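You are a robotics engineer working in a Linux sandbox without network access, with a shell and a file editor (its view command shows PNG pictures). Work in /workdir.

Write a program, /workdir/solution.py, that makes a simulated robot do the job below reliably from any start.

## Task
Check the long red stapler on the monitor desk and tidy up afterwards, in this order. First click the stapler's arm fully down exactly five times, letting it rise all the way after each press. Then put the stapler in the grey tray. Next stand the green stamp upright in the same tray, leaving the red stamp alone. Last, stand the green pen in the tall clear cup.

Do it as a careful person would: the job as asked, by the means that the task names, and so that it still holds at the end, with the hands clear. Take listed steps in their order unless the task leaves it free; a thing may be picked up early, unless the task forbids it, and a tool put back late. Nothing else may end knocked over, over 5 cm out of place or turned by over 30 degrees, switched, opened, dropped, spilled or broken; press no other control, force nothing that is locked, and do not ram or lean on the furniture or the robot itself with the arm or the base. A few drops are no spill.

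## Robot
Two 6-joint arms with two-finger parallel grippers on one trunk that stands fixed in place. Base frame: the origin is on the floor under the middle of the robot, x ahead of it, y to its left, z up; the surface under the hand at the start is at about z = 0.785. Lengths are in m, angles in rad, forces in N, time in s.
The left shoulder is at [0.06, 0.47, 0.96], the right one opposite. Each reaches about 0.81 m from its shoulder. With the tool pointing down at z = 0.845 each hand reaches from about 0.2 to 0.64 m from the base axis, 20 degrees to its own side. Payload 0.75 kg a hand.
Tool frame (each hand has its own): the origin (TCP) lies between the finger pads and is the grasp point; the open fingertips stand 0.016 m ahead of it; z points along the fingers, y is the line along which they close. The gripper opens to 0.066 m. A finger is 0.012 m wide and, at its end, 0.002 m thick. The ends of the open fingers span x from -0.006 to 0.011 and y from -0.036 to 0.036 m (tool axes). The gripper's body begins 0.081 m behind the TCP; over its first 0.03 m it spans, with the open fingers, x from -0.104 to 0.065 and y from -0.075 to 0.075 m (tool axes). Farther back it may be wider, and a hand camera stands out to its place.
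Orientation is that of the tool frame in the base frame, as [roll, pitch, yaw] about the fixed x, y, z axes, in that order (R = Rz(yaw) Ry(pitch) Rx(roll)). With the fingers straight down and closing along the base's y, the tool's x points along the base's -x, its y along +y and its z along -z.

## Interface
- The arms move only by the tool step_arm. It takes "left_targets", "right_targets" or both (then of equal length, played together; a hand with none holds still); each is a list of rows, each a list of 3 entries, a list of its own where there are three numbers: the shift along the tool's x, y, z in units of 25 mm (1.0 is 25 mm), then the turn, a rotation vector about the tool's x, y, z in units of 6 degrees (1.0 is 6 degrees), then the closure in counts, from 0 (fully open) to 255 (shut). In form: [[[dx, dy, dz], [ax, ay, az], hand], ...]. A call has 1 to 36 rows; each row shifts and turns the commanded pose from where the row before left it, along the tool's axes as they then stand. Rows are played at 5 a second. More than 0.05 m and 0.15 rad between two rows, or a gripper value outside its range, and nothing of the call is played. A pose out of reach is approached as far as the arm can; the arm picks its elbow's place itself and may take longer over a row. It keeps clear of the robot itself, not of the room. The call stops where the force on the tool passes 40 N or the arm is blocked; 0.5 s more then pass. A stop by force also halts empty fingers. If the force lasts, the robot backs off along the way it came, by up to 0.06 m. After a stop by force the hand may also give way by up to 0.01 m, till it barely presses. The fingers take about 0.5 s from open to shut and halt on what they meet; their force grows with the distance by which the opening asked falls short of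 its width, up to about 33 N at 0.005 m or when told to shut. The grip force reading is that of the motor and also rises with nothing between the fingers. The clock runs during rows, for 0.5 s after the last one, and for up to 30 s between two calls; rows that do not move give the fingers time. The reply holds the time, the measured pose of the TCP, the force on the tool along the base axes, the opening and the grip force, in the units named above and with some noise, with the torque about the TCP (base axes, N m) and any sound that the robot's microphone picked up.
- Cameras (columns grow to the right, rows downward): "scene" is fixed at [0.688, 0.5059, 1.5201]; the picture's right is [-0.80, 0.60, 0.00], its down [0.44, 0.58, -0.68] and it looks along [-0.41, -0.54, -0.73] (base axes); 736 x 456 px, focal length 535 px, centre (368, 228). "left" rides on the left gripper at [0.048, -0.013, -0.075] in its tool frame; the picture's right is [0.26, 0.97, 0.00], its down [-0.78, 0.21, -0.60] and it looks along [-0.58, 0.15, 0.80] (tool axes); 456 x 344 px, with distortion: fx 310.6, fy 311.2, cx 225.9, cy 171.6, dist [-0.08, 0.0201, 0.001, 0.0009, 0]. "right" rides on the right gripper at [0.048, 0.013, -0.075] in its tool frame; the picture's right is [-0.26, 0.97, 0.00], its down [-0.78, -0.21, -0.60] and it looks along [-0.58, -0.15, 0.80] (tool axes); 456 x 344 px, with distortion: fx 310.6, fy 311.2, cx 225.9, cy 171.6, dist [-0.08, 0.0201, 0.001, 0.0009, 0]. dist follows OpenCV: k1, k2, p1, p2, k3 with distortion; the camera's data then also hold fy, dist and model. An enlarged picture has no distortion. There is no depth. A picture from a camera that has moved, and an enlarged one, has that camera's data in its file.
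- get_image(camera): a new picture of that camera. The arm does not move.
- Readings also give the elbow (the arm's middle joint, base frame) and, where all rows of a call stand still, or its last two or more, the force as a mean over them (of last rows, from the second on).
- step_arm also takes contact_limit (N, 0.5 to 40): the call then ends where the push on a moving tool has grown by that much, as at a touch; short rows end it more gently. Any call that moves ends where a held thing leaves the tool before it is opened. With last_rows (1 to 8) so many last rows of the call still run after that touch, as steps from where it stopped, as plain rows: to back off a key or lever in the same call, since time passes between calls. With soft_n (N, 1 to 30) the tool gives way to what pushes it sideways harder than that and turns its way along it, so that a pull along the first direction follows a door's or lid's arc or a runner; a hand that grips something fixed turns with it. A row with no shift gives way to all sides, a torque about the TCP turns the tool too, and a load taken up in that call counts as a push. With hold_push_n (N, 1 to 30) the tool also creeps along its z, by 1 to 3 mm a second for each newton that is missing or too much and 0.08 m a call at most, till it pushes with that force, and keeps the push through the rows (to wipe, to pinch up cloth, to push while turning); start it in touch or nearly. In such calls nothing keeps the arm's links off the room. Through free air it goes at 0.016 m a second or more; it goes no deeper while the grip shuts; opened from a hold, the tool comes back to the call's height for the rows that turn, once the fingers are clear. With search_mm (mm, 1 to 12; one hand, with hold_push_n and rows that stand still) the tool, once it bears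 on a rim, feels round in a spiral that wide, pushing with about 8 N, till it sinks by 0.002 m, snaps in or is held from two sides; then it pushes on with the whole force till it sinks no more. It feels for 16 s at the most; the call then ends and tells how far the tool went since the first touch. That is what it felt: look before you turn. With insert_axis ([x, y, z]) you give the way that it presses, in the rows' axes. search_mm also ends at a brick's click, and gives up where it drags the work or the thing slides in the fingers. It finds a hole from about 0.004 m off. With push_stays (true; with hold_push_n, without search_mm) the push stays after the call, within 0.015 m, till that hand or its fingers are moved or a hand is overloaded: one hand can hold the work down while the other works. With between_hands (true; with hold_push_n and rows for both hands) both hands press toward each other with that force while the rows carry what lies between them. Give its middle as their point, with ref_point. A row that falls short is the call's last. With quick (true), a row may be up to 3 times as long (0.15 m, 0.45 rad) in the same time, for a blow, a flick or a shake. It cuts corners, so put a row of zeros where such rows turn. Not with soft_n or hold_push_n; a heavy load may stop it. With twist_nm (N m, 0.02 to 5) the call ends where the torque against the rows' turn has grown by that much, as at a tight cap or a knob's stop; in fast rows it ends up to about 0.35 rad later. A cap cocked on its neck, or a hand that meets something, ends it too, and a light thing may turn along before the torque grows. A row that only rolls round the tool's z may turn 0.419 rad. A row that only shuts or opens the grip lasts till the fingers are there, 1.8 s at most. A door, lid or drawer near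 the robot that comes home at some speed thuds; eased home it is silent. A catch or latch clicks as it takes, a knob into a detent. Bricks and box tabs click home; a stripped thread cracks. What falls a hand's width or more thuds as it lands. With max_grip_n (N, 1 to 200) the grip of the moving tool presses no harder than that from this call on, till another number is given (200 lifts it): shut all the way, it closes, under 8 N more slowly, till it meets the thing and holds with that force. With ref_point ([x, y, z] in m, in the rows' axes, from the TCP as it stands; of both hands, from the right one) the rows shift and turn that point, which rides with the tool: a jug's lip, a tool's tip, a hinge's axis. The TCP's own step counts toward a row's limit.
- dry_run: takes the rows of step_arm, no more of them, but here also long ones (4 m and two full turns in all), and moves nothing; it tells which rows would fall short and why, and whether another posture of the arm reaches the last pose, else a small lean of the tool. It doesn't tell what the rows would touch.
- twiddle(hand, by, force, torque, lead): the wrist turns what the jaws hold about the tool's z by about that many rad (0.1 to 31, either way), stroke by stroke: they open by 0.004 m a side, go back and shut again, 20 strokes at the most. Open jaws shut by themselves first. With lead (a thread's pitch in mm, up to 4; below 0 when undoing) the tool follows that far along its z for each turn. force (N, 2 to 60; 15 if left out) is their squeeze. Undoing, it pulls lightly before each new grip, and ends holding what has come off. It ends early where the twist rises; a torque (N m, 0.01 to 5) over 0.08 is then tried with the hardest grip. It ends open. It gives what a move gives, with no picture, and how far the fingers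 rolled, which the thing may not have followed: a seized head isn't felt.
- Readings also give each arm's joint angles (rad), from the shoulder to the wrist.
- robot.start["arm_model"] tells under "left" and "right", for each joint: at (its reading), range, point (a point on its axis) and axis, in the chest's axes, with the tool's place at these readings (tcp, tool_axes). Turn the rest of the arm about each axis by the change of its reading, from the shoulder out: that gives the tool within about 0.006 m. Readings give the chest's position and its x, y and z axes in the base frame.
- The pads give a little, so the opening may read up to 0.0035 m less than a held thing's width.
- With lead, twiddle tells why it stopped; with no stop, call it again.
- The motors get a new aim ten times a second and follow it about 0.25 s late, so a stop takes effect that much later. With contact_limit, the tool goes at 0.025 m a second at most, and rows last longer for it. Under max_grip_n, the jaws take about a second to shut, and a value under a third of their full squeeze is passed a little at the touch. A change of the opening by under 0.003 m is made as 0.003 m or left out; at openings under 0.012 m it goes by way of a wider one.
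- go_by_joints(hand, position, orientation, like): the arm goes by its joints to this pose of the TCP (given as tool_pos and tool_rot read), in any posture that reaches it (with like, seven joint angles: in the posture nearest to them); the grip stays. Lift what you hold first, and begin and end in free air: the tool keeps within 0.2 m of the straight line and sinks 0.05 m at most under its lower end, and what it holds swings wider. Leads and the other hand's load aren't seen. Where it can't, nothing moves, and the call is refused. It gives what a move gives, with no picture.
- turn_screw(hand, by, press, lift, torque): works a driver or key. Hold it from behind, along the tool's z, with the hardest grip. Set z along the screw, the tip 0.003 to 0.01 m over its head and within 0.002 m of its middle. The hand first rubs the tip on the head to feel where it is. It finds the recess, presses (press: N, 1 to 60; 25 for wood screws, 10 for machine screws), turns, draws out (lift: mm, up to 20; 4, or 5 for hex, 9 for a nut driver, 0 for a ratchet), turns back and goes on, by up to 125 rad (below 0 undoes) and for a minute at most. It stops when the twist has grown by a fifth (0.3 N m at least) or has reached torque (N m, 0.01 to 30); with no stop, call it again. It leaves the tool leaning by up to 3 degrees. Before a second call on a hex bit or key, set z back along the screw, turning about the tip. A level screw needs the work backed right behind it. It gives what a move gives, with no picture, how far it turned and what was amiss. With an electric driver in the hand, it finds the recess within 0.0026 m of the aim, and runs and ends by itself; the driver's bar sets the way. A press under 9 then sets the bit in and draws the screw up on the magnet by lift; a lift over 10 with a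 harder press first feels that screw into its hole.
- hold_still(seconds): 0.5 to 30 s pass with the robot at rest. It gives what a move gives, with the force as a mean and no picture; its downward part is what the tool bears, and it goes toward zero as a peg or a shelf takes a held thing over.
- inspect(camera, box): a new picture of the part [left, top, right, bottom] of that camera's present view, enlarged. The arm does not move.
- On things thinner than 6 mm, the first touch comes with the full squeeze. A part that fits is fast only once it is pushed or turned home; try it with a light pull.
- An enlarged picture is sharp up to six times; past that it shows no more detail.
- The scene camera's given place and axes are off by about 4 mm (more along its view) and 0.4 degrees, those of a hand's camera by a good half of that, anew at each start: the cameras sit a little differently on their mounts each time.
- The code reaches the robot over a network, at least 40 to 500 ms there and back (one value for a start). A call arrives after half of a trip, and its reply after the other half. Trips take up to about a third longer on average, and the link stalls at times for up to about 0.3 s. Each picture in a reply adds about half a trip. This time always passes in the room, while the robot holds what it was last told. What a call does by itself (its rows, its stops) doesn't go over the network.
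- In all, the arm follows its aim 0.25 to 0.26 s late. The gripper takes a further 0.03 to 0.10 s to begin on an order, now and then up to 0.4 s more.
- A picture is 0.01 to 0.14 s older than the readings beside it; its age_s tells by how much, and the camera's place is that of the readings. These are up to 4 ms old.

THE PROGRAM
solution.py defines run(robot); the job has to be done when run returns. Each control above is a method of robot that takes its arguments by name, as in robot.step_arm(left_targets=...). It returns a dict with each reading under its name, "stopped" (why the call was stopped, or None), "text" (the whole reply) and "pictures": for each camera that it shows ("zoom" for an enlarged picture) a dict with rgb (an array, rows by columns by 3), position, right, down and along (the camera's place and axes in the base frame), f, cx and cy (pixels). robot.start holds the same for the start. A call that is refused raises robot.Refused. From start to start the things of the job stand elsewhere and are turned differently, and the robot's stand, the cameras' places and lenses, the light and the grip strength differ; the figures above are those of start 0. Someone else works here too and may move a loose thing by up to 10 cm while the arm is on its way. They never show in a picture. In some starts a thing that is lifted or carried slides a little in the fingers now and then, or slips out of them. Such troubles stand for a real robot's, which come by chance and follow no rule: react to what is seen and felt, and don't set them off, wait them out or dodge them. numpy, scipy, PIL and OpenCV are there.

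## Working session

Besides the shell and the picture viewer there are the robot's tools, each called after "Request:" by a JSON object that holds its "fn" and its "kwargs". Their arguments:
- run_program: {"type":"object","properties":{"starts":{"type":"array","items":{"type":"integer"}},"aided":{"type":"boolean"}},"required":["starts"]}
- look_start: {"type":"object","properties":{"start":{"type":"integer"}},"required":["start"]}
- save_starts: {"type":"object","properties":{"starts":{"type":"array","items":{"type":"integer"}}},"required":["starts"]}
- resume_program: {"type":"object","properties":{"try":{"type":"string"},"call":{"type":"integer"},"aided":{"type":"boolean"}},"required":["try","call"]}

Start 0 reads:
clock: 0.0
left_tool_pos: [0.3047, 0.1811, 1.1042]
left_tool_rot: [3.133, -0.007, 3.14]
left_wrist_force: [-0.6, -0.3, 1.3]
left_torque: [0.01, 0.06, -0.01]
left_gripper_width: 0.066
left_grasp_force: 0.0
left_joint angles: [0.867, 0.086, 0.0, 1.318, 0.0, 1.751, 0.866]
left_elbow: [0.1151, 0.4049, 1.2542]
right_tool_pos: [0.2722, -0.0999, 1.1121]
right_tool_rot: [-3.129, -0.005, -3.141]
right_wrist_force: [-0.5, 0.1, -0.2]
right_torque: [0.02, -0.03, -0.01]
right_gripper_width: 0.066
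right_grasp_force: 0.1
right_joint angles: [1.051, 0.279, 0.0, 1.021, 0.0, 1.854, 1.049]
right_elbow: [0.13, -0.3479, 1.232]
chest position: [-0.0, 0.0001, 0.9601]
chest axes: [[1.0, -0.0002, 0.0], [0.0002, 1.0, 0.0], [0.0, 0.0, 1.0]]
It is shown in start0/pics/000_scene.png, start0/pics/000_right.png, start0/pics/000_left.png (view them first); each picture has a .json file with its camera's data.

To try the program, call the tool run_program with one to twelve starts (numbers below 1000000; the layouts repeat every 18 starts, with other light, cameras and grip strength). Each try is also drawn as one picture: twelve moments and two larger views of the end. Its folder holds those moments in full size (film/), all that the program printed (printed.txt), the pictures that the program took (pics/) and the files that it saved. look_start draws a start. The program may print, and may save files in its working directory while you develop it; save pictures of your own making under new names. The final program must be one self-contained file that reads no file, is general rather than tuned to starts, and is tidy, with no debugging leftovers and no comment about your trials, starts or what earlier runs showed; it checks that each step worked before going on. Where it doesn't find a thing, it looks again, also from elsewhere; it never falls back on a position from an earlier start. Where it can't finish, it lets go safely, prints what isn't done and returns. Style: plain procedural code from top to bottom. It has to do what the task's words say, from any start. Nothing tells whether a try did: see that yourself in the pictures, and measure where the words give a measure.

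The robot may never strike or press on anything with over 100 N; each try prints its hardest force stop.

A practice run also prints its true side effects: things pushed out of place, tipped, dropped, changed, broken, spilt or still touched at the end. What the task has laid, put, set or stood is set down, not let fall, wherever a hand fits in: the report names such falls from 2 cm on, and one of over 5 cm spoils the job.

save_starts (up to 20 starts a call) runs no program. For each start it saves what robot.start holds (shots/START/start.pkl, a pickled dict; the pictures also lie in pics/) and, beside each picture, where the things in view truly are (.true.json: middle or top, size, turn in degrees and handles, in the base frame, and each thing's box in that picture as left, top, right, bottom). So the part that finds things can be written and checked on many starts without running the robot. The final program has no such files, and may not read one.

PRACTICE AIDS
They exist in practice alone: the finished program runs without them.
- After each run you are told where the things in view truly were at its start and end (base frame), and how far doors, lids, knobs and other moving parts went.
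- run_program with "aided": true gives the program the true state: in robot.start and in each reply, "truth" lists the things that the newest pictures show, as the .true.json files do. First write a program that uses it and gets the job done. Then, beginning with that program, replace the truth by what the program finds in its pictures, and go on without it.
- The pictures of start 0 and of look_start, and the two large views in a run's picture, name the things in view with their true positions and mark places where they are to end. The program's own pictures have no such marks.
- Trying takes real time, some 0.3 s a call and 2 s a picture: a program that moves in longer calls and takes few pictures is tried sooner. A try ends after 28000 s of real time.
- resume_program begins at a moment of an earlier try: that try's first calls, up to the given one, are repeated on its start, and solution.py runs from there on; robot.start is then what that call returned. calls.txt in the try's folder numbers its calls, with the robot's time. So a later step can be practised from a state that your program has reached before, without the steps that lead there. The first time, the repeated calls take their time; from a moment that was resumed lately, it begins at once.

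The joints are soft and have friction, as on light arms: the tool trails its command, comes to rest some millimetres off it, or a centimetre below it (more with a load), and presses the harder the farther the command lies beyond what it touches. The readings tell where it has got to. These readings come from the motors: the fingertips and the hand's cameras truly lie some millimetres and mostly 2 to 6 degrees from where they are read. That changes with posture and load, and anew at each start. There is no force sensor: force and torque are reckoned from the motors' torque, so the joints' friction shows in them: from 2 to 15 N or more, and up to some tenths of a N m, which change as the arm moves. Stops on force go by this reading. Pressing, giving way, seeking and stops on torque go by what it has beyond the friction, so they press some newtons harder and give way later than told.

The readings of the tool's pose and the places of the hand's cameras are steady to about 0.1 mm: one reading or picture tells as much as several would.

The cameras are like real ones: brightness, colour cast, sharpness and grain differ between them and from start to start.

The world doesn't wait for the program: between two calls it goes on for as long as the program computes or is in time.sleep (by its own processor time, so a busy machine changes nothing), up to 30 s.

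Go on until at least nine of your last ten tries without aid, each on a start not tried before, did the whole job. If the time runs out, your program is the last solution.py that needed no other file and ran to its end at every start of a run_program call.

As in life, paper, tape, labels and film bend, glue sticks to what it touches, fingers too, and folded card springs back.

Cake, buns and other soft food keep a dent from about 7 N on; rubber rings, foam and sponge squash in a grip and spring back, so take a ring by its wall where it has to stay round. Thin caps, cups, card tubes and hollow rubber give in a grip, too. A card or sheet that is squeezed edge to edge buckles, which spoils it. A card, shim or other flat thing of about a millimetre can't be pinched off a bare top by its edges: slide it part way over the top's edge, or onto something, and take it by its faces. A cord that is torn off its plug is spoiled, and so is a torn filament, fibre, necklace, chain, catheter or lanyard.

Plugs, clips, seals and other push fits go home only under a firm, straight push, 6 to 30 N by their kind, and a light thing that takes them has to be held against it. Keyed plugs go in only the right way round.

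```bash
cd /workdir; ls -laR . | head -50; cat start0/pics/*.json; nproc; free -g; python3 -c "import sys, numpy, scipy, cv2, PIL; print(sys.version, numpy.__version__, scipy.__version__, cv2.__version__, PIL.__version__)"; pip list 2>/dev/null
```

```text
.:
total 16
drwxr-xr-x  4 agent agent 4096 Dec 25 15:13 .
drwxr-xr-x 22 root  root  4096 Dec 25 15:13 ..
drwxr-xr-x  2 agent agent 4096 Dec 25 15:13 pics
drwxr-xr-x  3 agent agent 4096 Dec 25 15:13 start0

./pics:
total 8
drwxr-xr-x 2 agent agent 4096 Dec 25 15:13 .
drwxr-xr-x 4 agent agent 4096 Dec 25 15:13 ..

./start0:
total 12
drwxr-xr-x 3 agent agent 4096 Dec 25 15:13 .
drwxr-xr-x 4 agent agent 4096 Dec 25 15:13 ..
drwxr-xr-x 2 agent agent 4096 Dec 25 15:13 pics

./start0/pics:
total 888
drwxr-xr-x 2 agent agent   4096 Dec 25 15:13 .
drwxr-xr-x 3 agent agent   4096 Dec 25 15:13 ..
-rw-r--r-- 1 agent agent    273 Jan  1  1970 000_left.json
-rw-r--r-- 1 agent agent 218482 Jan  1  1970 000_left.png
-rw-r--r-- 1 agent agent    275 Jan  1  1970 000_right.json
-rw-r--r-- 1 agent agent 180767 Jan  1  1970 000_right.png
-rw-r--r-- 1 agent agent    196 Jan  1  1970 000_scene.json
-rw-r--r-- 1 agent agent 479281 Jan  1  1970 000_scene.png
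{"position": [0.2571, 0.1687, 1.1795], "right": [-0.2552, 0.9668, 0.0105], "down": [0.7808, 0.1997, 0.5919], "along": [0.5702, 0.1592, -0.8059], "f": 310.6, "cx": 225.9, "cy": 171.6, "fy": 311.2, "dist": [-0.08, 0.0201, 0.001, 0.0009, 0], "model": "radial", "age_s": 0.034}{"position": [0.2252, -0.087, 1.1867], "right": [0.2553, 0.9668, -0.0128], "down": [0.7799, -0.1981, 0.5938], "along": [0.5716, -0.1616, -0.8045], "f": 310.6, "cx": 225.9, "cy": 171.6, "fy": 311.2, "dist": [-0.08, 0.0201, 0.001, 0.0009, 0], "model": "radial", "age_s": 0.045}{"position": [0.688, 0.5059, 1.5201], "right": [-0.7969, 0.6041, 0.0], "down": [0.4414, 0.5823, -0.6827], "along": [-0.4124, -0.544, -0.7307], "f": 534.7, "cx": 368.0, "cy": 228.0, "age_s": 0.096}2
               total        used        free      shared  buff/cache   available
Mem:               3           0           3           0           0           3
Swap:              0           0           0
3.13.15 (main, Aug  5 2026, 12:25:43) [GCC 15.3.0] 2.3.5 1.16.1 4.12.0 12.3.0
```

View /workdir/start0/pics/000_scene.png

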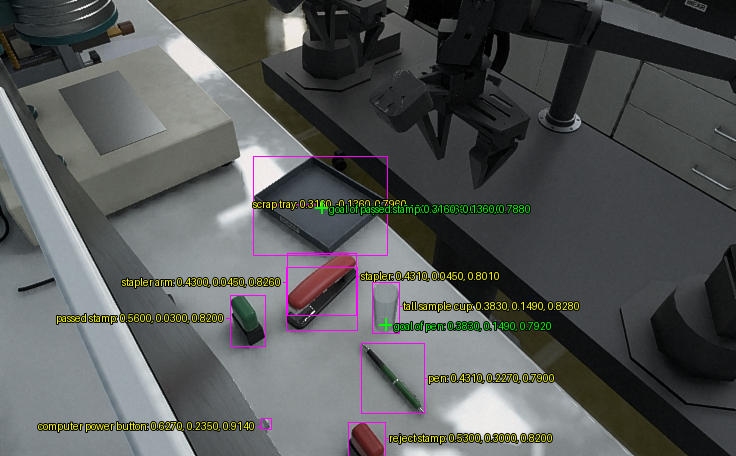

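View /workdir/start0/pics/000_right.png

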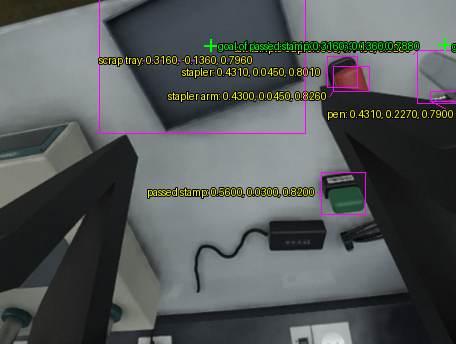

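View /workdir/start0/pics/000_left.png

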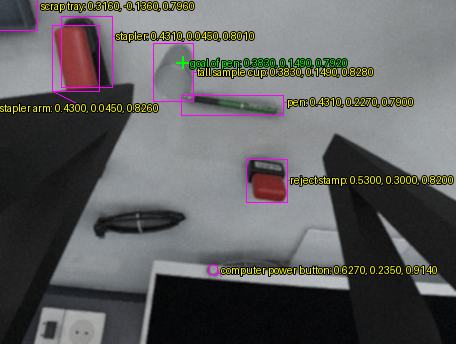

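Request:
{"fn": "save_starts", "kwargs": {"starts": [0,1,2,3,4,5,6,7,8,9,10,11,12,13,14,15,16,17]}}

```text
shots/0: start.pkl, pics/000_scene.true.json, pics/000_right.true.json, pics/000_left.true.json
shots/1: start.pkl, pics/000_scene.true.json, pics/000_right.true.json, pics/000_left.true.json
shots/2: start.pkl, pics/000_scene.true.json, pics/000_right.true.json, pics/000_left.true.json
shots/3: start.pkl, pics/000_scene.true.json, pics/000_right.true.json, pics/000_left.true.json
shots/4: start.pkl, pics/000_scene.true.json, pics/000_right.true.json, pics/000_left.true.json
shots/5: start.pkl, pics/000_scene.true.json, pics/000_right.true.json, pics/000_left.true.json
shots/6: start.pkl, pics/000_scene.true.json, pics/000_right.true.json, pics/000_left.true.json
shots/7: start.pkl, pics/000_scene.true.json, pics/000_right.true.json, pics/000_left.true.json
shots/8: start.pkl, pics/000_scene.true.json, pics/000_right.true.json, pics/000_left.true.json
shots/9: start.pkl, pics/000_scene.true.json, pics/000_right.true.json, pics/000_left.true.json
shots/10: start.pkl, pics/000_scene.true.json, pics/000_right.true.json, pics/000_left.true.json
shots/11: start.pkl, pics/000_scene.true.json, pics/000_right.true.json, pics/000_left.true.json
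shots/12: start.pkl, pics/000_scene.true.json, pics/000_right.true.json, pics/000_left.true.json
shots/13: start.pkl, pics/000_scene.true.json, pics/000_right.true.json, pics/000_left.true.json
shots/14: start.pkl, pics/000_scene.true.json, pics/000_right.true.json, pics/000_left.true.json
shots/15: start.pkl, pics/000_scene.true.json, pics/000_right.true.json, pics/000_left.true.json
shots/16: start.pkl, pics/000_scene.true.json, pics/000_right.true.json, pics/000_left.true.json
shots/17: start.pkl, pics/000_scene.true.json, pics/000_right.true.json, pics/000_left.true.json
```

```bash
cd /workdir; ls -R shots/0; cat shots/0/pics/000_scene.true.json; echo; cat shots/0/pics/000_left.true.json; echo; python3 -c "
import pickle,pprint
d=pickle.load(open('shots/0/start.pkl','rb'))
for k,v in d.items():
    if k=='pictures':
        for c,p in v.items(): print(c,{a:(b.shape if a=='rgb' else b) for a,b in p.items()})
    else: print(k); pprint.pprint(v,width=200)
"
```

```text
shots/0:
pics
start.pkl

shots/0/pics:
000_left.json
000_left.png
000_left.true.json
000_right.json
000_right.png
000_right.true.json
000_scene.json
000_scene.png
000_scene.true.json
{"time_s": 0.0, "things": [{"name": "stapler arm", "centre": [0.43, 0.045, 0.826], "handles": [[0.47, 0.055, 0.841]], "moves": "turns", "axis": [-0.25, 0.97, 0.0], "pivot": [0.374, 0.03, 0.809], "now": -0.0, "shut_open": [0.0, 9.0], "box": [287, 253, 356, 315]}, {"name": "stapler", "centre": [0.431, 0.045, 0.801], "size": [0.15, 0.038, 0.032], "yaw": -166.0, "tilt": 0, "foot_top_z": [0.785, 0.817], "box": [286, 267, 357, 330]}, {"name": "scrap tray", "top": [0.316, -0.136, 0.788], "size": [0.184, 0.144], "yaw": 102.0}, {"name": "passed stamp", "centre": [0.56, 0.03, 0.82], "size": [0.054, 0.028, 0.07], "yaw": -90.0, "tilt":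 0, "foot_top_z": [0.785, 0.855], "box": [230, 295, 265, 346]}, {"name": "pen", "centre": [0.431, 0.227, 0.79], "size": [0.142, 0.012, 0.01], "yaw": -89.0, "tilt": 0, "foot_top_z": [0.785, 0.795], "box": [361, 343, 424, 413]}, {"name": "tall sample cup", "centre": [0.383, 0.149, 0.828], "size": [0.04, 0.038, 0.085], "yaw": -108.0, "tilt": 0, "foot_top_z": [0.785, 0.87], "box": [372, 282, 399, 333]}, {"name": "scrap tray", "centre": [0.316, -0.136, 0.796], "size": [0.2, 0.16, 0.022], "yaw": 102.0, "tilt": 0, "foot_top_z": [0.785, 0.807], "box": [253, 156, 387, 255]}, {"name": "computer power button", "centre": [0.627, 0.235, 0.914], "handles": [[0.624, 0.235, 0.915]], "moves": "slides", "axis": [0.99, 0.0, -0.14], "now": -0.0, "shut_open": [0.0, 0.004], "box": [261, 418, 271, 429]}, {"name": "reject stamp", "centre": [0.53, 0.3, 0.82], "size": [0.054, 0.028, 0.07], "yaw": -90.0, "tilt": 0, "foot_top_z": [0.785, 0.855], "box": [348, 422, 385, 456]}]}
{"time_s": 0.0, "things": [{"name": "stapler arm", "centre": [0.43, 0.045, 0.826], "handles": [[0.47, 0.055, 0.841]], "moves": "turns", "axis": [-0.25, 0.97, 0.0], "pivot": [0.374, 0.03, 0.809], "now": -0.0, "shut_open": [0.0, 9.0], "box": [52, 25, 99, 91]}, {"name": "stapler", "centre": [0.431, 0.045, 0.801], "size": [0.15, 0.038, 0.032], "yaw": -166.0, "tilt": 0, "foot_top_z": [0.785, 0.817], "box": [61, 16, 112, 87]}, {"name": "scrap tray", "top": [0.316, -0.136, 0.788], "size": [0.184, 0.144], "yaw": 102.0}, {"name": "passed stamp", "centre": [0.56, 0.03, 0.82], "size": [0.054, 0.028, 0.07], "yaw": -90.0, "tilt": 0, "foot_top_z": [0.785, 0.855]}, {"name": "pen", "centre": [0.431, 0.227, 0.79], "size": [0.142, 0.012, 0.01], "yaw": -89.0, "tilt": 0, "foot_top_z": [0.785, 0.795], "box": [181, 95, 283, 115]}, {"name": "tall sample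 cup", "centre": [0.383, 0.149, 0.828], "size": [0.04, 0.038, 0.085], "yaw": -108.0, "tilt": 0, "foot_top_z": [0.785, 0.87], "box": [153, 43, 193, 101]}, {"name": "scrap tray", "centre": [0.316, -0.136, 0.796], "size": [0.2, 0.16, 0.022], "yaw": 102.0, "tilt": 0, "foot_top_z": [0.785, 0.807], "box": [-5, -5, 37, 30]}, {"name": "computer power button", "centre": [0.627, 0.235, 0.914], "handles": [[0.624, 0.235, 0.915]], "moves": "slides", "axis": [0.99, 0.0, -0.14], "now": -0.0, "shut_open": [0.0, 0.004], "box": [209, 265, 217, 274]}, {"name": "reject stamp", "centre": [0.53, 0.3, 0.82], "size": [0.054, 0.028, 0.07], "yaw": -90.0, "tilt": 0, "foot_top_z": [0.785, 0.855], "box": [246, 159, 287, 202]}]}
stopped
None
text
('clock: 0.0\n'
 'left_tool_pos: [0.3047, 0.1811, 1.1042]\n'
 'left_tool_rot: [3.133, -0.007, 3.14]\n'
 'left_wrist_force: [-0.6, -0.3, 1.3]\n'
 'left_torque: [0.01, 0.06, -0.01]\n'
 'left_gripper_width: 0.066\n'
 'left_grasp_force: 0.0\n'
 'left_joint angles: [0.867, 0.086, 0.0, 1.318, 0.0, 1.751, 0.866]\n'
 'left_elbow: [0.1151, 0.4049, 1.2542]\n'
 'right_tool_pos: [0.2722, -0.0999, 1.1121]\n'
 'right_tool_rot: [-3.129, -0.005, -3.141]\n'
 'right_wrist_force: [-0.5, 0.1, -0.2]\n'
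 'right_torque: [0.02, -0.03, -0.01]\n'
 'right_gripper_width: 0.066\n'
 'right_grasp_force: 0.1\n'
 'right_joint angles: [1.051, 0.279, 0.0, 1.021, 0.0, 1.854, 1.049]\n'
 'right_elbow: [0.13, -0.3479, 1.232]\n'
 'chest position: [-0.0, 0.0001, 0.9601]\n'
 'chest axes: [[1.0, -0.0002, 0.0], [0.0002, 1.0, 0.0], [0.0, 0.0, 1.0]]')
clock
0.0
left_tool_pos
[0.3047, 0.1811, 1.1042]
left_tool_rot
[3.133, -0.007, 3.14]
left_wrist_force
[-0.6, -0.3, 1.3]
left_torque
[0.01, 0.06, -0.01]
left_gripper_width
0.066
left_grasp_force
0.0
left_joint angles
[0.867, 0.086, 0.0, 1.318, 0.0, 1.751, 0.866]
left_elbow
[0.1151, 0.4049, 1.2542]
right_tool_pos
[0.2722, -0.0999, 1.1121]
right_tool_rot
[-3.129, -0.005, -3.141]
right_wrist_force
[-0.5, 0.1, -0.2]
right_torque
[0.02, -0.03, -0.01]
right_gripper_width
0.066
right_grasp_force
0.1
right_joint angles
[1.051, 0.279, 0.0, 1.021, 0.0, 1.854, 1.049]
right_elbow
[0.13, -0.3479, 1.232]
chest position
[-0.0, 0.0001, 0.9601]
chest axes
[[1.0, -0.0002, 0.0], [0.0002, 1.0, 0.0], [0.0, 0.0, 1.0]]
scene {'position': array([0.688 , 0.5059, 1.5201]), 'right': array([-0.7969,  0.6041,  0.    ]), 'down': array([ 0.4414,  0.5823, -0.6827]), 'along': array([-0.4124, -0.544 , -0.7307]), 'f': 534.7, 'cx': 368.0, 'cy': 228.0, 'age_s': 0.096, 'rgb': (456, 736, 3)}
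right {'position': array([ 0.2252, -0.087 ,  1.1867]), 'right': array([ 0.2553,  0.9668, -0.0128]), 'down': array([ 0.7799, -0.1981,  0.5938]), 'along': array([ 0.5716, -0.1616, -0.8045]), 'f': 310.6, 'cx': 225.9, 'cy': 171.6, 'fy': 311.2, 'dist': array([-0.08  ,  0.0201,  0.001 ,  0.0009,  0.    ]), 'model': 'radial', 'age_s': 0.045, 'rgb': (344, 456, 3)}
left {'position': array([0.2571, 0.1687, 1.1795]), 'right': array([-0.2552,  0.9668,  0.0105]), 'down': array([0.7808, 0.1997, 0.5919]), 'along': array([ 0.5702,  0.1592, -0.8059]), 'f': 310.6, 'cx': 225.9, 'cy': 171.6, 'fy': 311.2, 'dist': array([-0.08  ,  0.0201,  0.001 ,  0.0009,  0.    ]), 'model': 'radial', 'age_s': 0.034, 'rgb': (344, 456, 3)}
arm_model
{'left': {'at': [0.86795, 0.08552, 0.00017, 1.31772, 0.00017, 1.74969, 0.86603],
          'axis': [[0.0, 0.0, -1.0], [0.763, 0.6464, 0.0], [0.0, 0.0, 0.0], [0.763, 0.6464, 0.0], [-0.6373, 0.7523, -0.1668], [0.763, 0.6464, -0.0002], [0.0075, -0.0085, 0.9999]],
          'point': [[0.06, 0.47, -0.048], [0.06, 0.47, 0.0], [0.06, 0.47, 0.0], [0.1149, 0.4052, 0.2938], [0.2424, 0.2547, 0.3272], [0.3061, 0.1795, 0.3439], [0.3053, 0.1804, 0.2391]],
          'range': [[-3.05433, 3.05433], [-1.81514, 1.22173], [0.0, 0.0], [0.03491, 3.10669], [-3.05433, 3.05433], [-1.8326, 2.19911], [-3.05433, 3.05433]],
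          'slides': [False, False, False, False, False, False, False],
          'tcp': [0.3047, 0.1812, 0.1441],
          'tool_axes': [[-1.0, 0.0012, 0.0067], [0.0013, 1.0, 0.0085], [-0.0067, 0.0085, -0.9999]]},
 'right': {'at': [1.05034, 0.28013, 0.0, 1.02032, -0.00052, 1.85406, 1.04877],
           'axis': [[0.0, 0.0, 1.0], [-0.8676, 0.4973, 0.0], [0.0, 0.0, 0.0], [-0.8676, 0.4973, 0.0], [0.4792, 0.8361, 0.267], [-0.8675, 0.4974, -0.0005], [-0.006, -0.0114, -0.9999]],
           'point': [[0.06, -0.47, -0.0481], [0.06, -0.47, 0.0], [0.06, -0.47, 0.0], [0.1297, -0.3484, 0.2718], [0.2255, -0.1812, 0.3252], [0.2735, -0.0976, 0.3519], [0.2728, -0.0988, 0.2472]],
           'range': [[-3.05433, 3.05433], [-1.81514, 1.22173], [0.0, 0.0], [0.03491, 3.10669], [-3.05433, 3.05433], [-1.8326, 2.19911], [-3.05433, 3.05433]],
           'slides': [False, False, False, False, False, False, False],
           'tcp': [0.2724, -0.0999, 0.1522],
           'tool_axes': [[-1.0, -0.0007, 0.0052], [-0.0007, 0.9999, -0.0114], [-0.0052, -0.0114, -0.9999]]}}
```

```bash
cd /workdir; mkdir -p dev; python3 -c "
import pickle,json,numpy as np
from PIL import Image
ims=[]
for s in range(18):
    d=pickle.load(open(f'shots/{s}/start.pkl','rb'))
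    th={}
    for c in ['scene','left','right']:
        for t in json.load(open(f'shots/{s}/pics/000_{c}.true.json'))['things']:
            if 'centre' in t: th[t['name']]=t
    print(s,'cam',d['pictures']['scene']['position'],d['pictures']['scene']['along'],d['pictures']['scene']['f'],'L',d['left_tool_pos'],'R',d['right_tool_pos'],d['chest position'])
    for n,t in th.items(): print('    ',n,t['centre'],t.get('size'),t.get('yaw'),t.get('pivot',''),t.get('handles',''),t.get('shut_open',''))
    ims.append(d['pictures']['scene']['rgb'])
for k in range(3):
    a=ims[k*6:k*6+6]
    Image.fromarray(np.vstack([np.hstack(a[0:2]),np.hstack(a[2:4]),np.hstack(a[4:6])])).save(f'dev/scenes{k}.png')
"
```

```text
0 cam [0.688  0.5059 1.5201] [-0.4124 -0.544  -0.7307] 534.7 L [0.3047, 0.1811, 1.1042] R [0.2722, -0.0999, 1.1121] [-0.0, 0.0001, 0.9601]
     stapler arm [0.43, 0.045, 0.826] None None [0.374, 0.03, 0.809] [[0.47, 0.055, 0.841]] [0.0, 9.0]
     stapler [0.431, 0.045, 0.801] [0.15, 0.038, 0.032] -166.0   
     passed stamp [0.56, 0.03, 0.82] [0.054, 0.028, 0.07] -90.0   
     pen [0.431, 0.227, 0.79] [0.142, 0.012, 0.01] -89.0   
     tall sample cup [0.383, 0.149, 0.828] [0.04, 0.038, 0.085] -108.0   
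     scrap tray [0.316, -0.136, 0.796] [0.2, 0.16, 0.022] 102.0   
     computer power button [0.627, 0.235, 0.914] None None  [[0.624, 0.235, 0.915]] [0.0, 0.004]
     reject stamp [0.53, 0.3, 0.82] [0.054, 0.028, 0.07] -90.0   
1 cam [-0.1556  0.4075  1.52  ] [ 0.5577 -0.4516 -0.6964] 626.4 L [0.363, 0.2087, 1.0565] R [0.2813, -0.0687, 1.0552] [-0.0, 0.0, 0.9601]
     stapler arm [0.474, 0.143, 0.826] None None [0.457, 0.087, 0.809] [[0.486, 0.182, 0.841]] [0.0, 9.0]
     stapler [0.474, 0.144, 0.801] [0.15, 0.038, 0.032] -107.0   
     passed stamp [0.56, 0.03, 0.82] [0.054, 0.028, 0.07] -90.0   
     pen [0.308, 0.183, 0.79] [0.142, 0.012, 0.01] -131.0   
     tall sample cup [0.419, 0.267, 0.828] [0.04, 0.038, 0.085] 56.0   
     scrap tray [0.359, -0.178, 0.796] [0.2, 0.16, 0.022] -41.0   
     computer power button [0.627, 0.235, 0.914] None None  [[0.624, 0.235, 0.915]] [0.0, 0.004]
     reject stamp [0.53, 0.3, 0.82] [0.054, 0.028, 0.07] -90.0   
     tied cable bundle [0.676, 0.116, 0.799] [0.158, 0.058, 0.033] -78.0   
2 cam [ 0.8817 -0.5014  1.5411] [-0.5948  0.4812 -0.644 ] 605.3 L [0.2783, 0.0822, 1.0802] R [0.3058, -0.1793, 1.0979] [-0.0001, -0.0001, 0.96]
     stapler arm [0.404, -0.024, 0.826] None None [0.346, -0.028, 0.809] [[0.445, -0.021, 0.841]] [0.0, 9.0]
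     stapler [0.405, -0.024, 0.801] [0.15, 0.038, 0.032] -176.0   
     passed stamp [0.56, -0.02, 0.82] [0.054, 0.028, 0.07] -90.0   
     pen [0.388, 0.238, 0.79] [0.142, 0.012, 0.01] 89.0   
     tall sample cup [0.433, 0.061, 0.828] [0.04, 0.038, 0.085] -90.0   
     scrap tray [0.449, -0.26, 0.796] [0.2, 0.16, 0.022] 112.0   
     computer power button [0.627, 0.185, 0.914] None None  [[0.624, 0.185, 0.915]] [0.0, 0.004]
     reject stamp [0.53, 0.25, 0.82] [0.054, 0.028, 0.07] -90.0   
3 cam [ 0.8552 -0.4972  1.4265] [-0.5831  0.5318 -0.6142] 472.8 L [0.2829, 0.0654, 1.0842] R [0.362, -0.2092, 1.0564] [0.0, -0.0, 0.96]
     stapler arm [0.275, -0.014, 0.826] None None [0.331, 0.002, 0.809] [[0.236, -0.025, 0.841]] [0.0, 9.0]
     stapler [0.274, -0.014, 0.801] [0.15, 0.038, 0.032] 16.0   
     passed stamp [0.51, -0.02, 0.82] [0.054, 0.028, 0.07] -90.0   
     pen [0.278, 0.172, 0.79] [0.142, 0.012, 0.01] -6.0   
     tall sample cup [0.395, 0.068, 0.828] [0.04, 0.038, 0.085] 114.0   
     scrap tray [0.409, -0.203, 0.796] [0.2, 0.16, 0.022] 164.0   
     computer power button [0.577, 0.185, 0.914] None None  [[0.574, 0.185, 0.915]] [0.0, 0.004]
     power adapter [0.615, -0.095, 0.801] [0.1, 0.052, 0.032] -98.0   
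     reject stamp [0.48, 0.25, 0.82] [0.054, 0.028, 0.07] -90.0   
     adapter cord [0.667, -0.254, 0.789] None None   
     tied cable bundle [0.626, 0.066, 0.799] [0.158, 0.058, 0.033] -78.0   
4 cam [0.6185 0.3945 1.6605] [-0.3095 -0.4746 -0.824 ] 589.2 L [0.2807, 0.0734, 1.0555] R [0.3071, -0.1768, 1.1053] [0.0001, -0.0001, 0.96]
     stapler arm [0.4, 0.002, 0.826] None None [0.39, -0.055, 0.809] [[0.407, 0.042, 0.841]] [0.0, 9.0]
     stapler [0.4, 0.003, 0.801] [0.15, 0.038, 0.032] -100.0   
     passed stamp [0.56, -0.02, 0.82] [0.054, 0.028, 0.07] -90.0   
     pen [0.376, 0.213, 0.79] [0.142, 0.012, 0.01] 136.0   
     tall sample cup [0.474, 0.042, 0.828] [0.04, 0.038, 0.085] 76.0   
     scrap tray [0.369, -0.236, 0.796] [0.2, 0.16, 0.022] 64.0   
     reject stamp [0.53, 0.25, 0.82] [0.054, 0.028, 0.07] -90.0   
     computer power button [0.627, 0.185, 0.914] None None  [[0.624, 0.185, 0.915]] [0.0, 0.004]
     die plug knob [0.513, -0.544, 1.052] None None  [[0.478, -0.544, 1.052]] [0.0, 0.035]
5 cam [ 0.7517 -0.3745  1.5733] [-0.5508  0.3698 -0.7483] 491.7 L [0.3228, 0.1458, 1.0561] R [0.3155, -0.1614, 1.0831] [-0.0001, -0.0001, 0.9598]
     stapler arm [0.322, 0.008, 0.826] None None [0.376, -0.012, 0.809] [[0.284, 0.024, 0.841]] [0.0, 9.0]
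     stapler [0.321, 0.009, 0.801] [0.15, 0.038, 0.032] -21.0   
     passed stamp [0.51, -0.02, 0.82] [0.054, 0.028, 0.07] -90.0   
     pen [0.277, 0.222, 0.79] [0.142, 0.012, 0.01] 3.0   
     tall sample cup [0.367, 0.106, 0.828] [0.04, 0.038, 0.085] 85.0   
     scrap tray [0.32, -0.19, 0.796] [0.2, 0.16, 0.022] 58.0   
     computer power button [0.577, 0.185, 0.914] None None  [[0.574, 0.185, 0.915]] [0.0, 0.004]
     reject stamp [0.48, 0.25, 0.82] [0.054, 0.028, 0.07] -90.0   
     tied cable bundle [0.626, 0.066, 0.799] [0.158, 0.058, 0.033] -78.0   
     power adapter [0.615, -0.095, 0.801] [0.1, 0.052, 0.032] -98.0   
6 cam [ 0.9133 -0.2947  1.5277] [-0.6695  0.3098 -0.6751] 522.7 L [0.282, 0.0697, 1.0554] R [0.3592, -0.2143, 1.0569] [0.0, 0.0002, 0.96]
     stapler arm [0.457, -0.044, 0.826] None None [0.514, -0.053, 0.809] [[0.416, -0.038, 0.841]] [0.0, 9.0]
     stapler [0.456, -0.044, 0.801] [0.15, 0.038, 0.032] -8.0   
     passed stamp [0.56, -0.02, 0.82] [0.054, 0.028, 0.07] -90.0   
     pen [0.311, 0.209, 0.79] [0.142, 0.012, 0.01] -138.0   
     tall sample cup [0.414, 0.172, 0.828] [0.04, 0.038, 0.085] -29.0   
     scrap tray [0.353, -0.228, 0.796] [0.2, 0.16, 0.022] -164.0   
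     reject stamp [0.53, 0.25, 0.82] [0.054, 0.028, 0.07] -90.0   
     computer power button [0.627, 0.185, 0.914] None None  [[0.624, 0.185, 0.915]] [0.0, 0.004]
     power adapter [0.665, -0.095, 0.801] [0.1, 0.052, 0.032] -98.0   
     adapter cord [0.717, -0.254, 0.789] None None   
7 cam [ 0.8984 -0.0361  1.6164] [-0.6399  0.0086 -0.7684] 609.7 L [0.3234, 0.1452, 1.0563] R [0.276, -0.0873, 1.056] [-0.0001, -0.0001, 0.9601]
     stapler arm [0.379, 0.089, 0.826] None None [0.38, 0.147, 0.809] [[0.378, 0.048, 0.841]] [0.0, 9.0]
     stapler [0.379, 0.088, 0.801] [0.15, 0.038, 0.032] 89.0   
     passed stamp [0.56, 0.03, 0.82] [0.054, 0.028, 0.07] -90.0   
     pen [0.36, 0.227, 0.79] [0.142, 0.012, 0.01] -18.0   
     tall sample cup [0.447, 0.152, 0.828] [0.04, 0.038, 0.085] 103.0   
     scrap tray [0.399, -0.188, 0.796] [0.2, 0.16, 0.022] 26.0   
     computer power button [0.627, 0.235, 0.914] None None  [[0.624, 0.235, 0.915]] [0.0, 0.004]
     reject stamp [0.53, 0.3, 0.82] [0.054, 0.028, 0.07] -90.0   
     tied cable bundle [0.676, 0.116, 0.799] [0.158, 0.058, 0.033] -78.0   
8 cam [0.4152 0.634  1.4212] [-0.1033 -0.78   -0.6171] 609.7 L [0.2792, 0.079, 1.056] R [0.33, -0.1286, 1.056] [0.0001, 0.0001, 0.96]
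     stapler arm [0.382, -0.002, 0.826] None None [0.425, -0.04, 0.809] [[0.351, 0.026, 0.841]] [0.0, 9.0]
     stapler [0.381, -0.001, 0.801] [0.15, 0.038, 0.032] -42.0   
     passed stamp [0.56, -0.02, 0.82] [0.054, 0.028, 0.07] -90.0   
     pen [0.274, 0.152, 0.79] [0.142, 0.012, 0.01] 54.0   
     tall sample cup [0.434, 0.198, 0.828] [0.04, 0.038, 0.085] 90.0   
     scrap tray [0.377, -0.225, 0.796] [0.2, 0.16, 0.022] 101.0   
     reject stamp [0.53, 0.25, 0.82] [0.054, 0.028, 0.07] -90.0   
     computer power button [0.627, 0.185, 0.914] None None  [[0.624, 0.185, 0.915]] [0.0, 0.004]
     power adapter [0.665, -0.095, 0.801] [0.1, 0.052, 0.032] -98.0   
9 cam [0.6813 0.2672 1.6762] [-0.4067 -0.3553 -0.8416] 552.0 L [0.2815, 0.0715, 1.0556] R [0.2974, -0.1928, 1.1048] [-0.0001, 0.0001, 0.9601]
     stapler arm [0.363, -0.035, 0.826] None None [0.421, -0.039, 0.809] [[0.322, -0.032, 0.841]] [0.0, 9.0]
     stapler [0.362, -0.035, 0.801] [0.15, 0.038, 0.032] -4.0   
     passed stamp [0.56, -0.02, 0.82] [0.054, 0.028, 0.07] -90.0   
     pen [0.368, 0.232, 0.79] [0.142, 0.012, 0.01] -161.0   
     tall sample cup [0.412, 0.073, 0.828] [0.04, 0.038, 0.085] 161.0   
     scrap tray [0.323, -0.257, 0.796] [0.2, 0.16, 0.022] -78.0   
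     reject stamp [0.53, 0.25, 0.82] [0.054, 0.028, 0.07] -90.0   
     computer power button [0.627, 0.185, 0.914] None None  [[0.624, 0.185, 0.915]] [0.0, 0.004]
     die plug knob [0.513, -0.544, 1.052] None None  [[0.478, -0.544, 1.052]] [0.0, 0.035]
10 cam [0.734  0.333  1.5944] [-0.5223 -0.3311 -0.7858] 560.5 L [0.3309, 0.1274, 1.0558] R [0.3175, -0.1564, 1.0561] [-0.0002, -0.0001, 0.9597]
     stapler arm [0.328, -0.043, 0.826] None None [0.27, -0.045, 0.809] [[0.369, -0.042, 0.841]] [0.0, 9.0]
     stapler [0.329, -0.043, 0.801] [0.15, 0.038, 0.032] -178.0   
     passed stamp [0.56, -0.02, 0.82] [0.054, 0.028, 0.07] -90.0   
     pen [0.401, 0.06, 0.79] [0.142, 0.012, 0.01] -158.0   
     tall sample cup [0.46, 0.253, 0.828] [0.04, 0.038, 0.085] -152.0   
     scrap tray [0.313, -0.178, 0.796] [0.2, 0.16, 0.022] 178.0   
     computer power button [0.627, 0.185, 0.914] None None  [[0.624, 0.185, 0.915]] [0.0, 0.004]
     reject stamp [0.53, 0.25, 0.82] [0.054, 0.028, 0.07] -90.0   
     power adapter [0.665, -0.095, 0.801] [0.1, 0.052, 0.032] -98.0   
     tied cable bundle [0.676, 0.066, 0.799] [0.158, 0.058, 0.033] -78.0   
11 cam [ 0.3187 -0.8689  1.7501] [-7.000e-04  7.420e-01 -6.704e-01] 626.4 L [0.3167, 0.159, 1.0561] R [0.2669, -0.1119, 1.1161] [0.0001, 0.0, 0.96]
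     stapler arm [0.404, -0.028, 0.826] None None [0.461, -0.016, 0.809] [[0.364, -0.036, 0.841]] [0.0, 9.0]
     stapler [0.403, -0.028, 0.801] [0.15, 0.038, 0.032] 12.0   
     passed stamp [0.51, -0.02, 0.82] [0.054, 0.028, 0.07] -90.0   
     pen [0.218, 0.132, 0.79] [0.142, 0.012, 0.01] -78.0   
     tall sample cup [0.35, 0.23, 0.828] [0.04, 0.038, 0.085] -16.0   
     computer power button [0.577, 0.185, 0.914] None None  [[0.574, 0.185, 0.915]] [0.0, 0.004]
     reject stamp [0.48, 0.25, 0.82] [0.054, 0.028, 0.07] -90.0   
     scrap tray [0.326, -0.183, 0.796] [0.2, 0.16, 0.022] 2.0   
     tied cable bundle [0.626, 0.066, 0.799] [0.158, 0.058, 0.033] -78.0   
12 cam [0.5077 0.4237 1.5856] [-0.2491 -0.5552 -0.7935] 626.4 L [0.331, 0.1259, 1.0551] R [0.3265, -0.137, 1.0561] [0.0001, -0.0001, 0.96]
     stapler arm [0.461, 0.073, 0.826] None None [0.422, 0.115, 0.809] [[0.489, 0.043, 0.841]] [0.0, 9.0]
     stapler [0.462, 0.072, 0.801] [0.15, 0.038, 0.032] 132.0   
     passed stamp [0.56, -0.02, 0.82] [0.054, 0.028, 0.07] -90.0   
     pen [0.305, 0.148, 0.79] [0.142, 0.012, 0.01] 166.0   
     tall sample cup [0.352, 0.085, 0.828] [0.04, 0.038, 0.085] 9.0   
     scrap tray [0.36, -0.207, 0.796] [0.2, 0.16, 0.022] 108.0   
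     computer power button [0.627, 0.185, 0.914] None None  [[0.624, 0.185, 0.915]] [0.0, 0.004]
     reject stamp [0.53, 0.25, 0.82] [0.054, 0.028, 0.07] -90.0   
     power adapter [0.665, -0.095, 0.801] [0.1, 0.052, 0.032] -98.0   
     tied cable bundle [0.676, 0.066, 0.799] [0.158, 0.058, 0.033] -78.0   
13 cam [0.5626 0.5702 1.5152] [-0.2747 -0.6536 -0.7052] 567.3 L [0.3098, 0.1719, 1.0788] R [0.3282, -0.1335, 1.0563] [-0.0001, -0.0, 0.9599]
     stapler arm [0.492, 0.096, 0.826] None None [0.435, 0.085, 0.809] [[0.532, 0.103, 0.841]] [0.0, 9.0]
     stapler [0.493, 0.096, 0.801] [0.15, 0.038, 0.032] -169.0   
     passed stamp [0.56, -0.02, 0.82] [0.054, 0.028, 0.07] -90.0   
     pen [0.304, 0.117, 0.79] [0.142, 0.012, 0.01] 164.0   
     tall sample cup [0.46, 0.236, 0.828] [0.04, 0.038, 0.085] -139.0   
     scrap tray [0.357, -0.247, 0.796] [0.2, 0.16, 0.022] -105.0   
     reject stamp [0.53, 0.25, 0.82] [0.054, 0.028, 0.07] -90.0   
     computer power button [0.627, 0.185, 0.914] None None  [[0.624, 0.185, 0.915]] [0.0, 0.004]
     power adapter [0.665, -0.095, 0.801] [0.1, 0.052, 0.032] -98.0   
14 cam [ 0.3874 -0.6673  1.4929] [-0.0206  0.7965 -0.6043] 524.1 L [0.3247, 0.1413, 1.0558] R [0.3299, -0.1289, 1.0565] [0.0001, 0.0001, 0.9599]
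     stapler arm [0.488, -0.045, 0.826] None None [0.546, -0.05, 0.809] [[0.447, -0.042, 0.841]] [0.0, 9.0]
     stapler [0.487, -0.045, 0.801] [0.15, 0.038, 0.032] -5.0   
     passed stamp [0.61, 0.03, 0.82] [0.054, 0.028, 0.07] -90.0   
     pen [0.326, 0.099, 0.79] [0.142, 0.012, 0.01] -89.0   
     tall sample cup [0.489, 0.235, 0.828] [0.04, 0.038, 0.085] 0.0   
     scrap tray [0.428, -0.201, 0.796] [0.2, 0.16, 0.022] 165.0   
     reject stamp [0.58, 0.3, 0.82] [0.054, 0.028, 0.07] -90.0   
     computer power button [0.677, 0.235, 0.914] None None  [[0.674, 0.235, 0.915]] [0.0, 0.004]
15 cam [0.7088 0.4672 1.5143] [-0.4456 -0.5801 -0.6818] 626.4 L [0.2749, 0.0938, 1.0943] R [0.3201, -0.1521, 1.0565] [-0.0001, -0.0, 0.9601]
     stapler arm [0.438, 0.047, 0.826] None None [0.442, 0.105, 0.809] [[0.435, 0.006, 0.841]] [0.0, 9.0]
     stapler [0.438, 0.046, 0.801] [0.15, 0.038, 0.032] 86.0   
     passed stamp [0.56, -0.07, 0.82] [0.054, 0.028, 0.07] -90.0   
     pen [0.333, 0.19, 0.79] [0.142, 0.012, 0.01] -32.0   
     tall sample cup [0.38, 0.081, 0.828] [0.04, 0.038, 0.085] 87.0   
     scrap tray [0.35, -0.222, 0.796] [0.2, 0.16, 0.022] -31.0   
     reject stamp [0.53, 0.2, 0.82] [0.054, 0.028, 0.07] -90.0   
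     computer power button [0.627, 0.135, 0.914] None None  [[0.624, 0.135, 0.915]] [0.0, 0.004]
     power adapter [0.665, -0.145, 0.801] [0.1, 0.052, 0.032] -98.0   
16 cam [ 0.7803 -0.3052  1.6892] [-0.4186  0.3507 -0.8378] 462.1 L [0.2623, 0.1241, 1.0935] R [0.3155, -0.1613, 1.0566] [-0.0001, 0.0, 0.9599]
     stapler arm [0.471, 0.011, 0.826] None None [0.455, 0.067, 0.809] [[0.482, -0.028, 0.841]] [0.0, 9.0]
     stapler [0.471, 0.01, 0.801] [0.15, 0.038, 0.032] 106.0   
     passed stamp [0.61, 0.03, 0.82] [0.054, 0.028, 0.07] -90.0   
     pen [0.43, 0.172, 0.79] [0.142, 0.012, 0.01] -70.0   
     tall sample cup [0.527, 0.286, 0.828] [0.04, 0.038, 0.085] 169.0   
     scrap tray [0.406, -0.214, 0.796] [0.2, 0.16, 0.022] -144.0   
17 cam [ 0.8703 -0.2293  1.5983] [-0.6008  0.2306 -0.7654] 487.3 L [0.3232, 0.1444, 1.0563] R [0.2686, -0.11, 1.0898] [0.0001, -0.0001, 0.9599]
     stapler arm [0.453, 0.013, 0.826] None None [0.408, 0.049, 0.809] [[0.485, -0.013, 0.841]] [0.0, 9.0]
     stapler [0.454, 0.012, 0.801] [0.15, 0.038, 0.032] 141.0   
     passed stamp [0.56, -0.02, 0.82] [0.054, 0.028, 0.07] -90.0   
     pen [0.289, 0.035, 0.79] [0.142, 0.012, 0.01] 80.0   
     tall sample cup [0.41, 0.122, 0.828] [0.04, 0.038, 0.085] -59.0   
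     reject stamp [0.53, 0.25, 0.82] [0.054, 0.028, 0.07] -90.0   
     computer power button [0.627, 0.185, 0.914] None None  [[0.624, 0.185, 0.915]] [0.0, 0.004]
     scrap tray [0.416, -0.195, 0.796] [0.2, 0.16, 0.022] 47.0   
```

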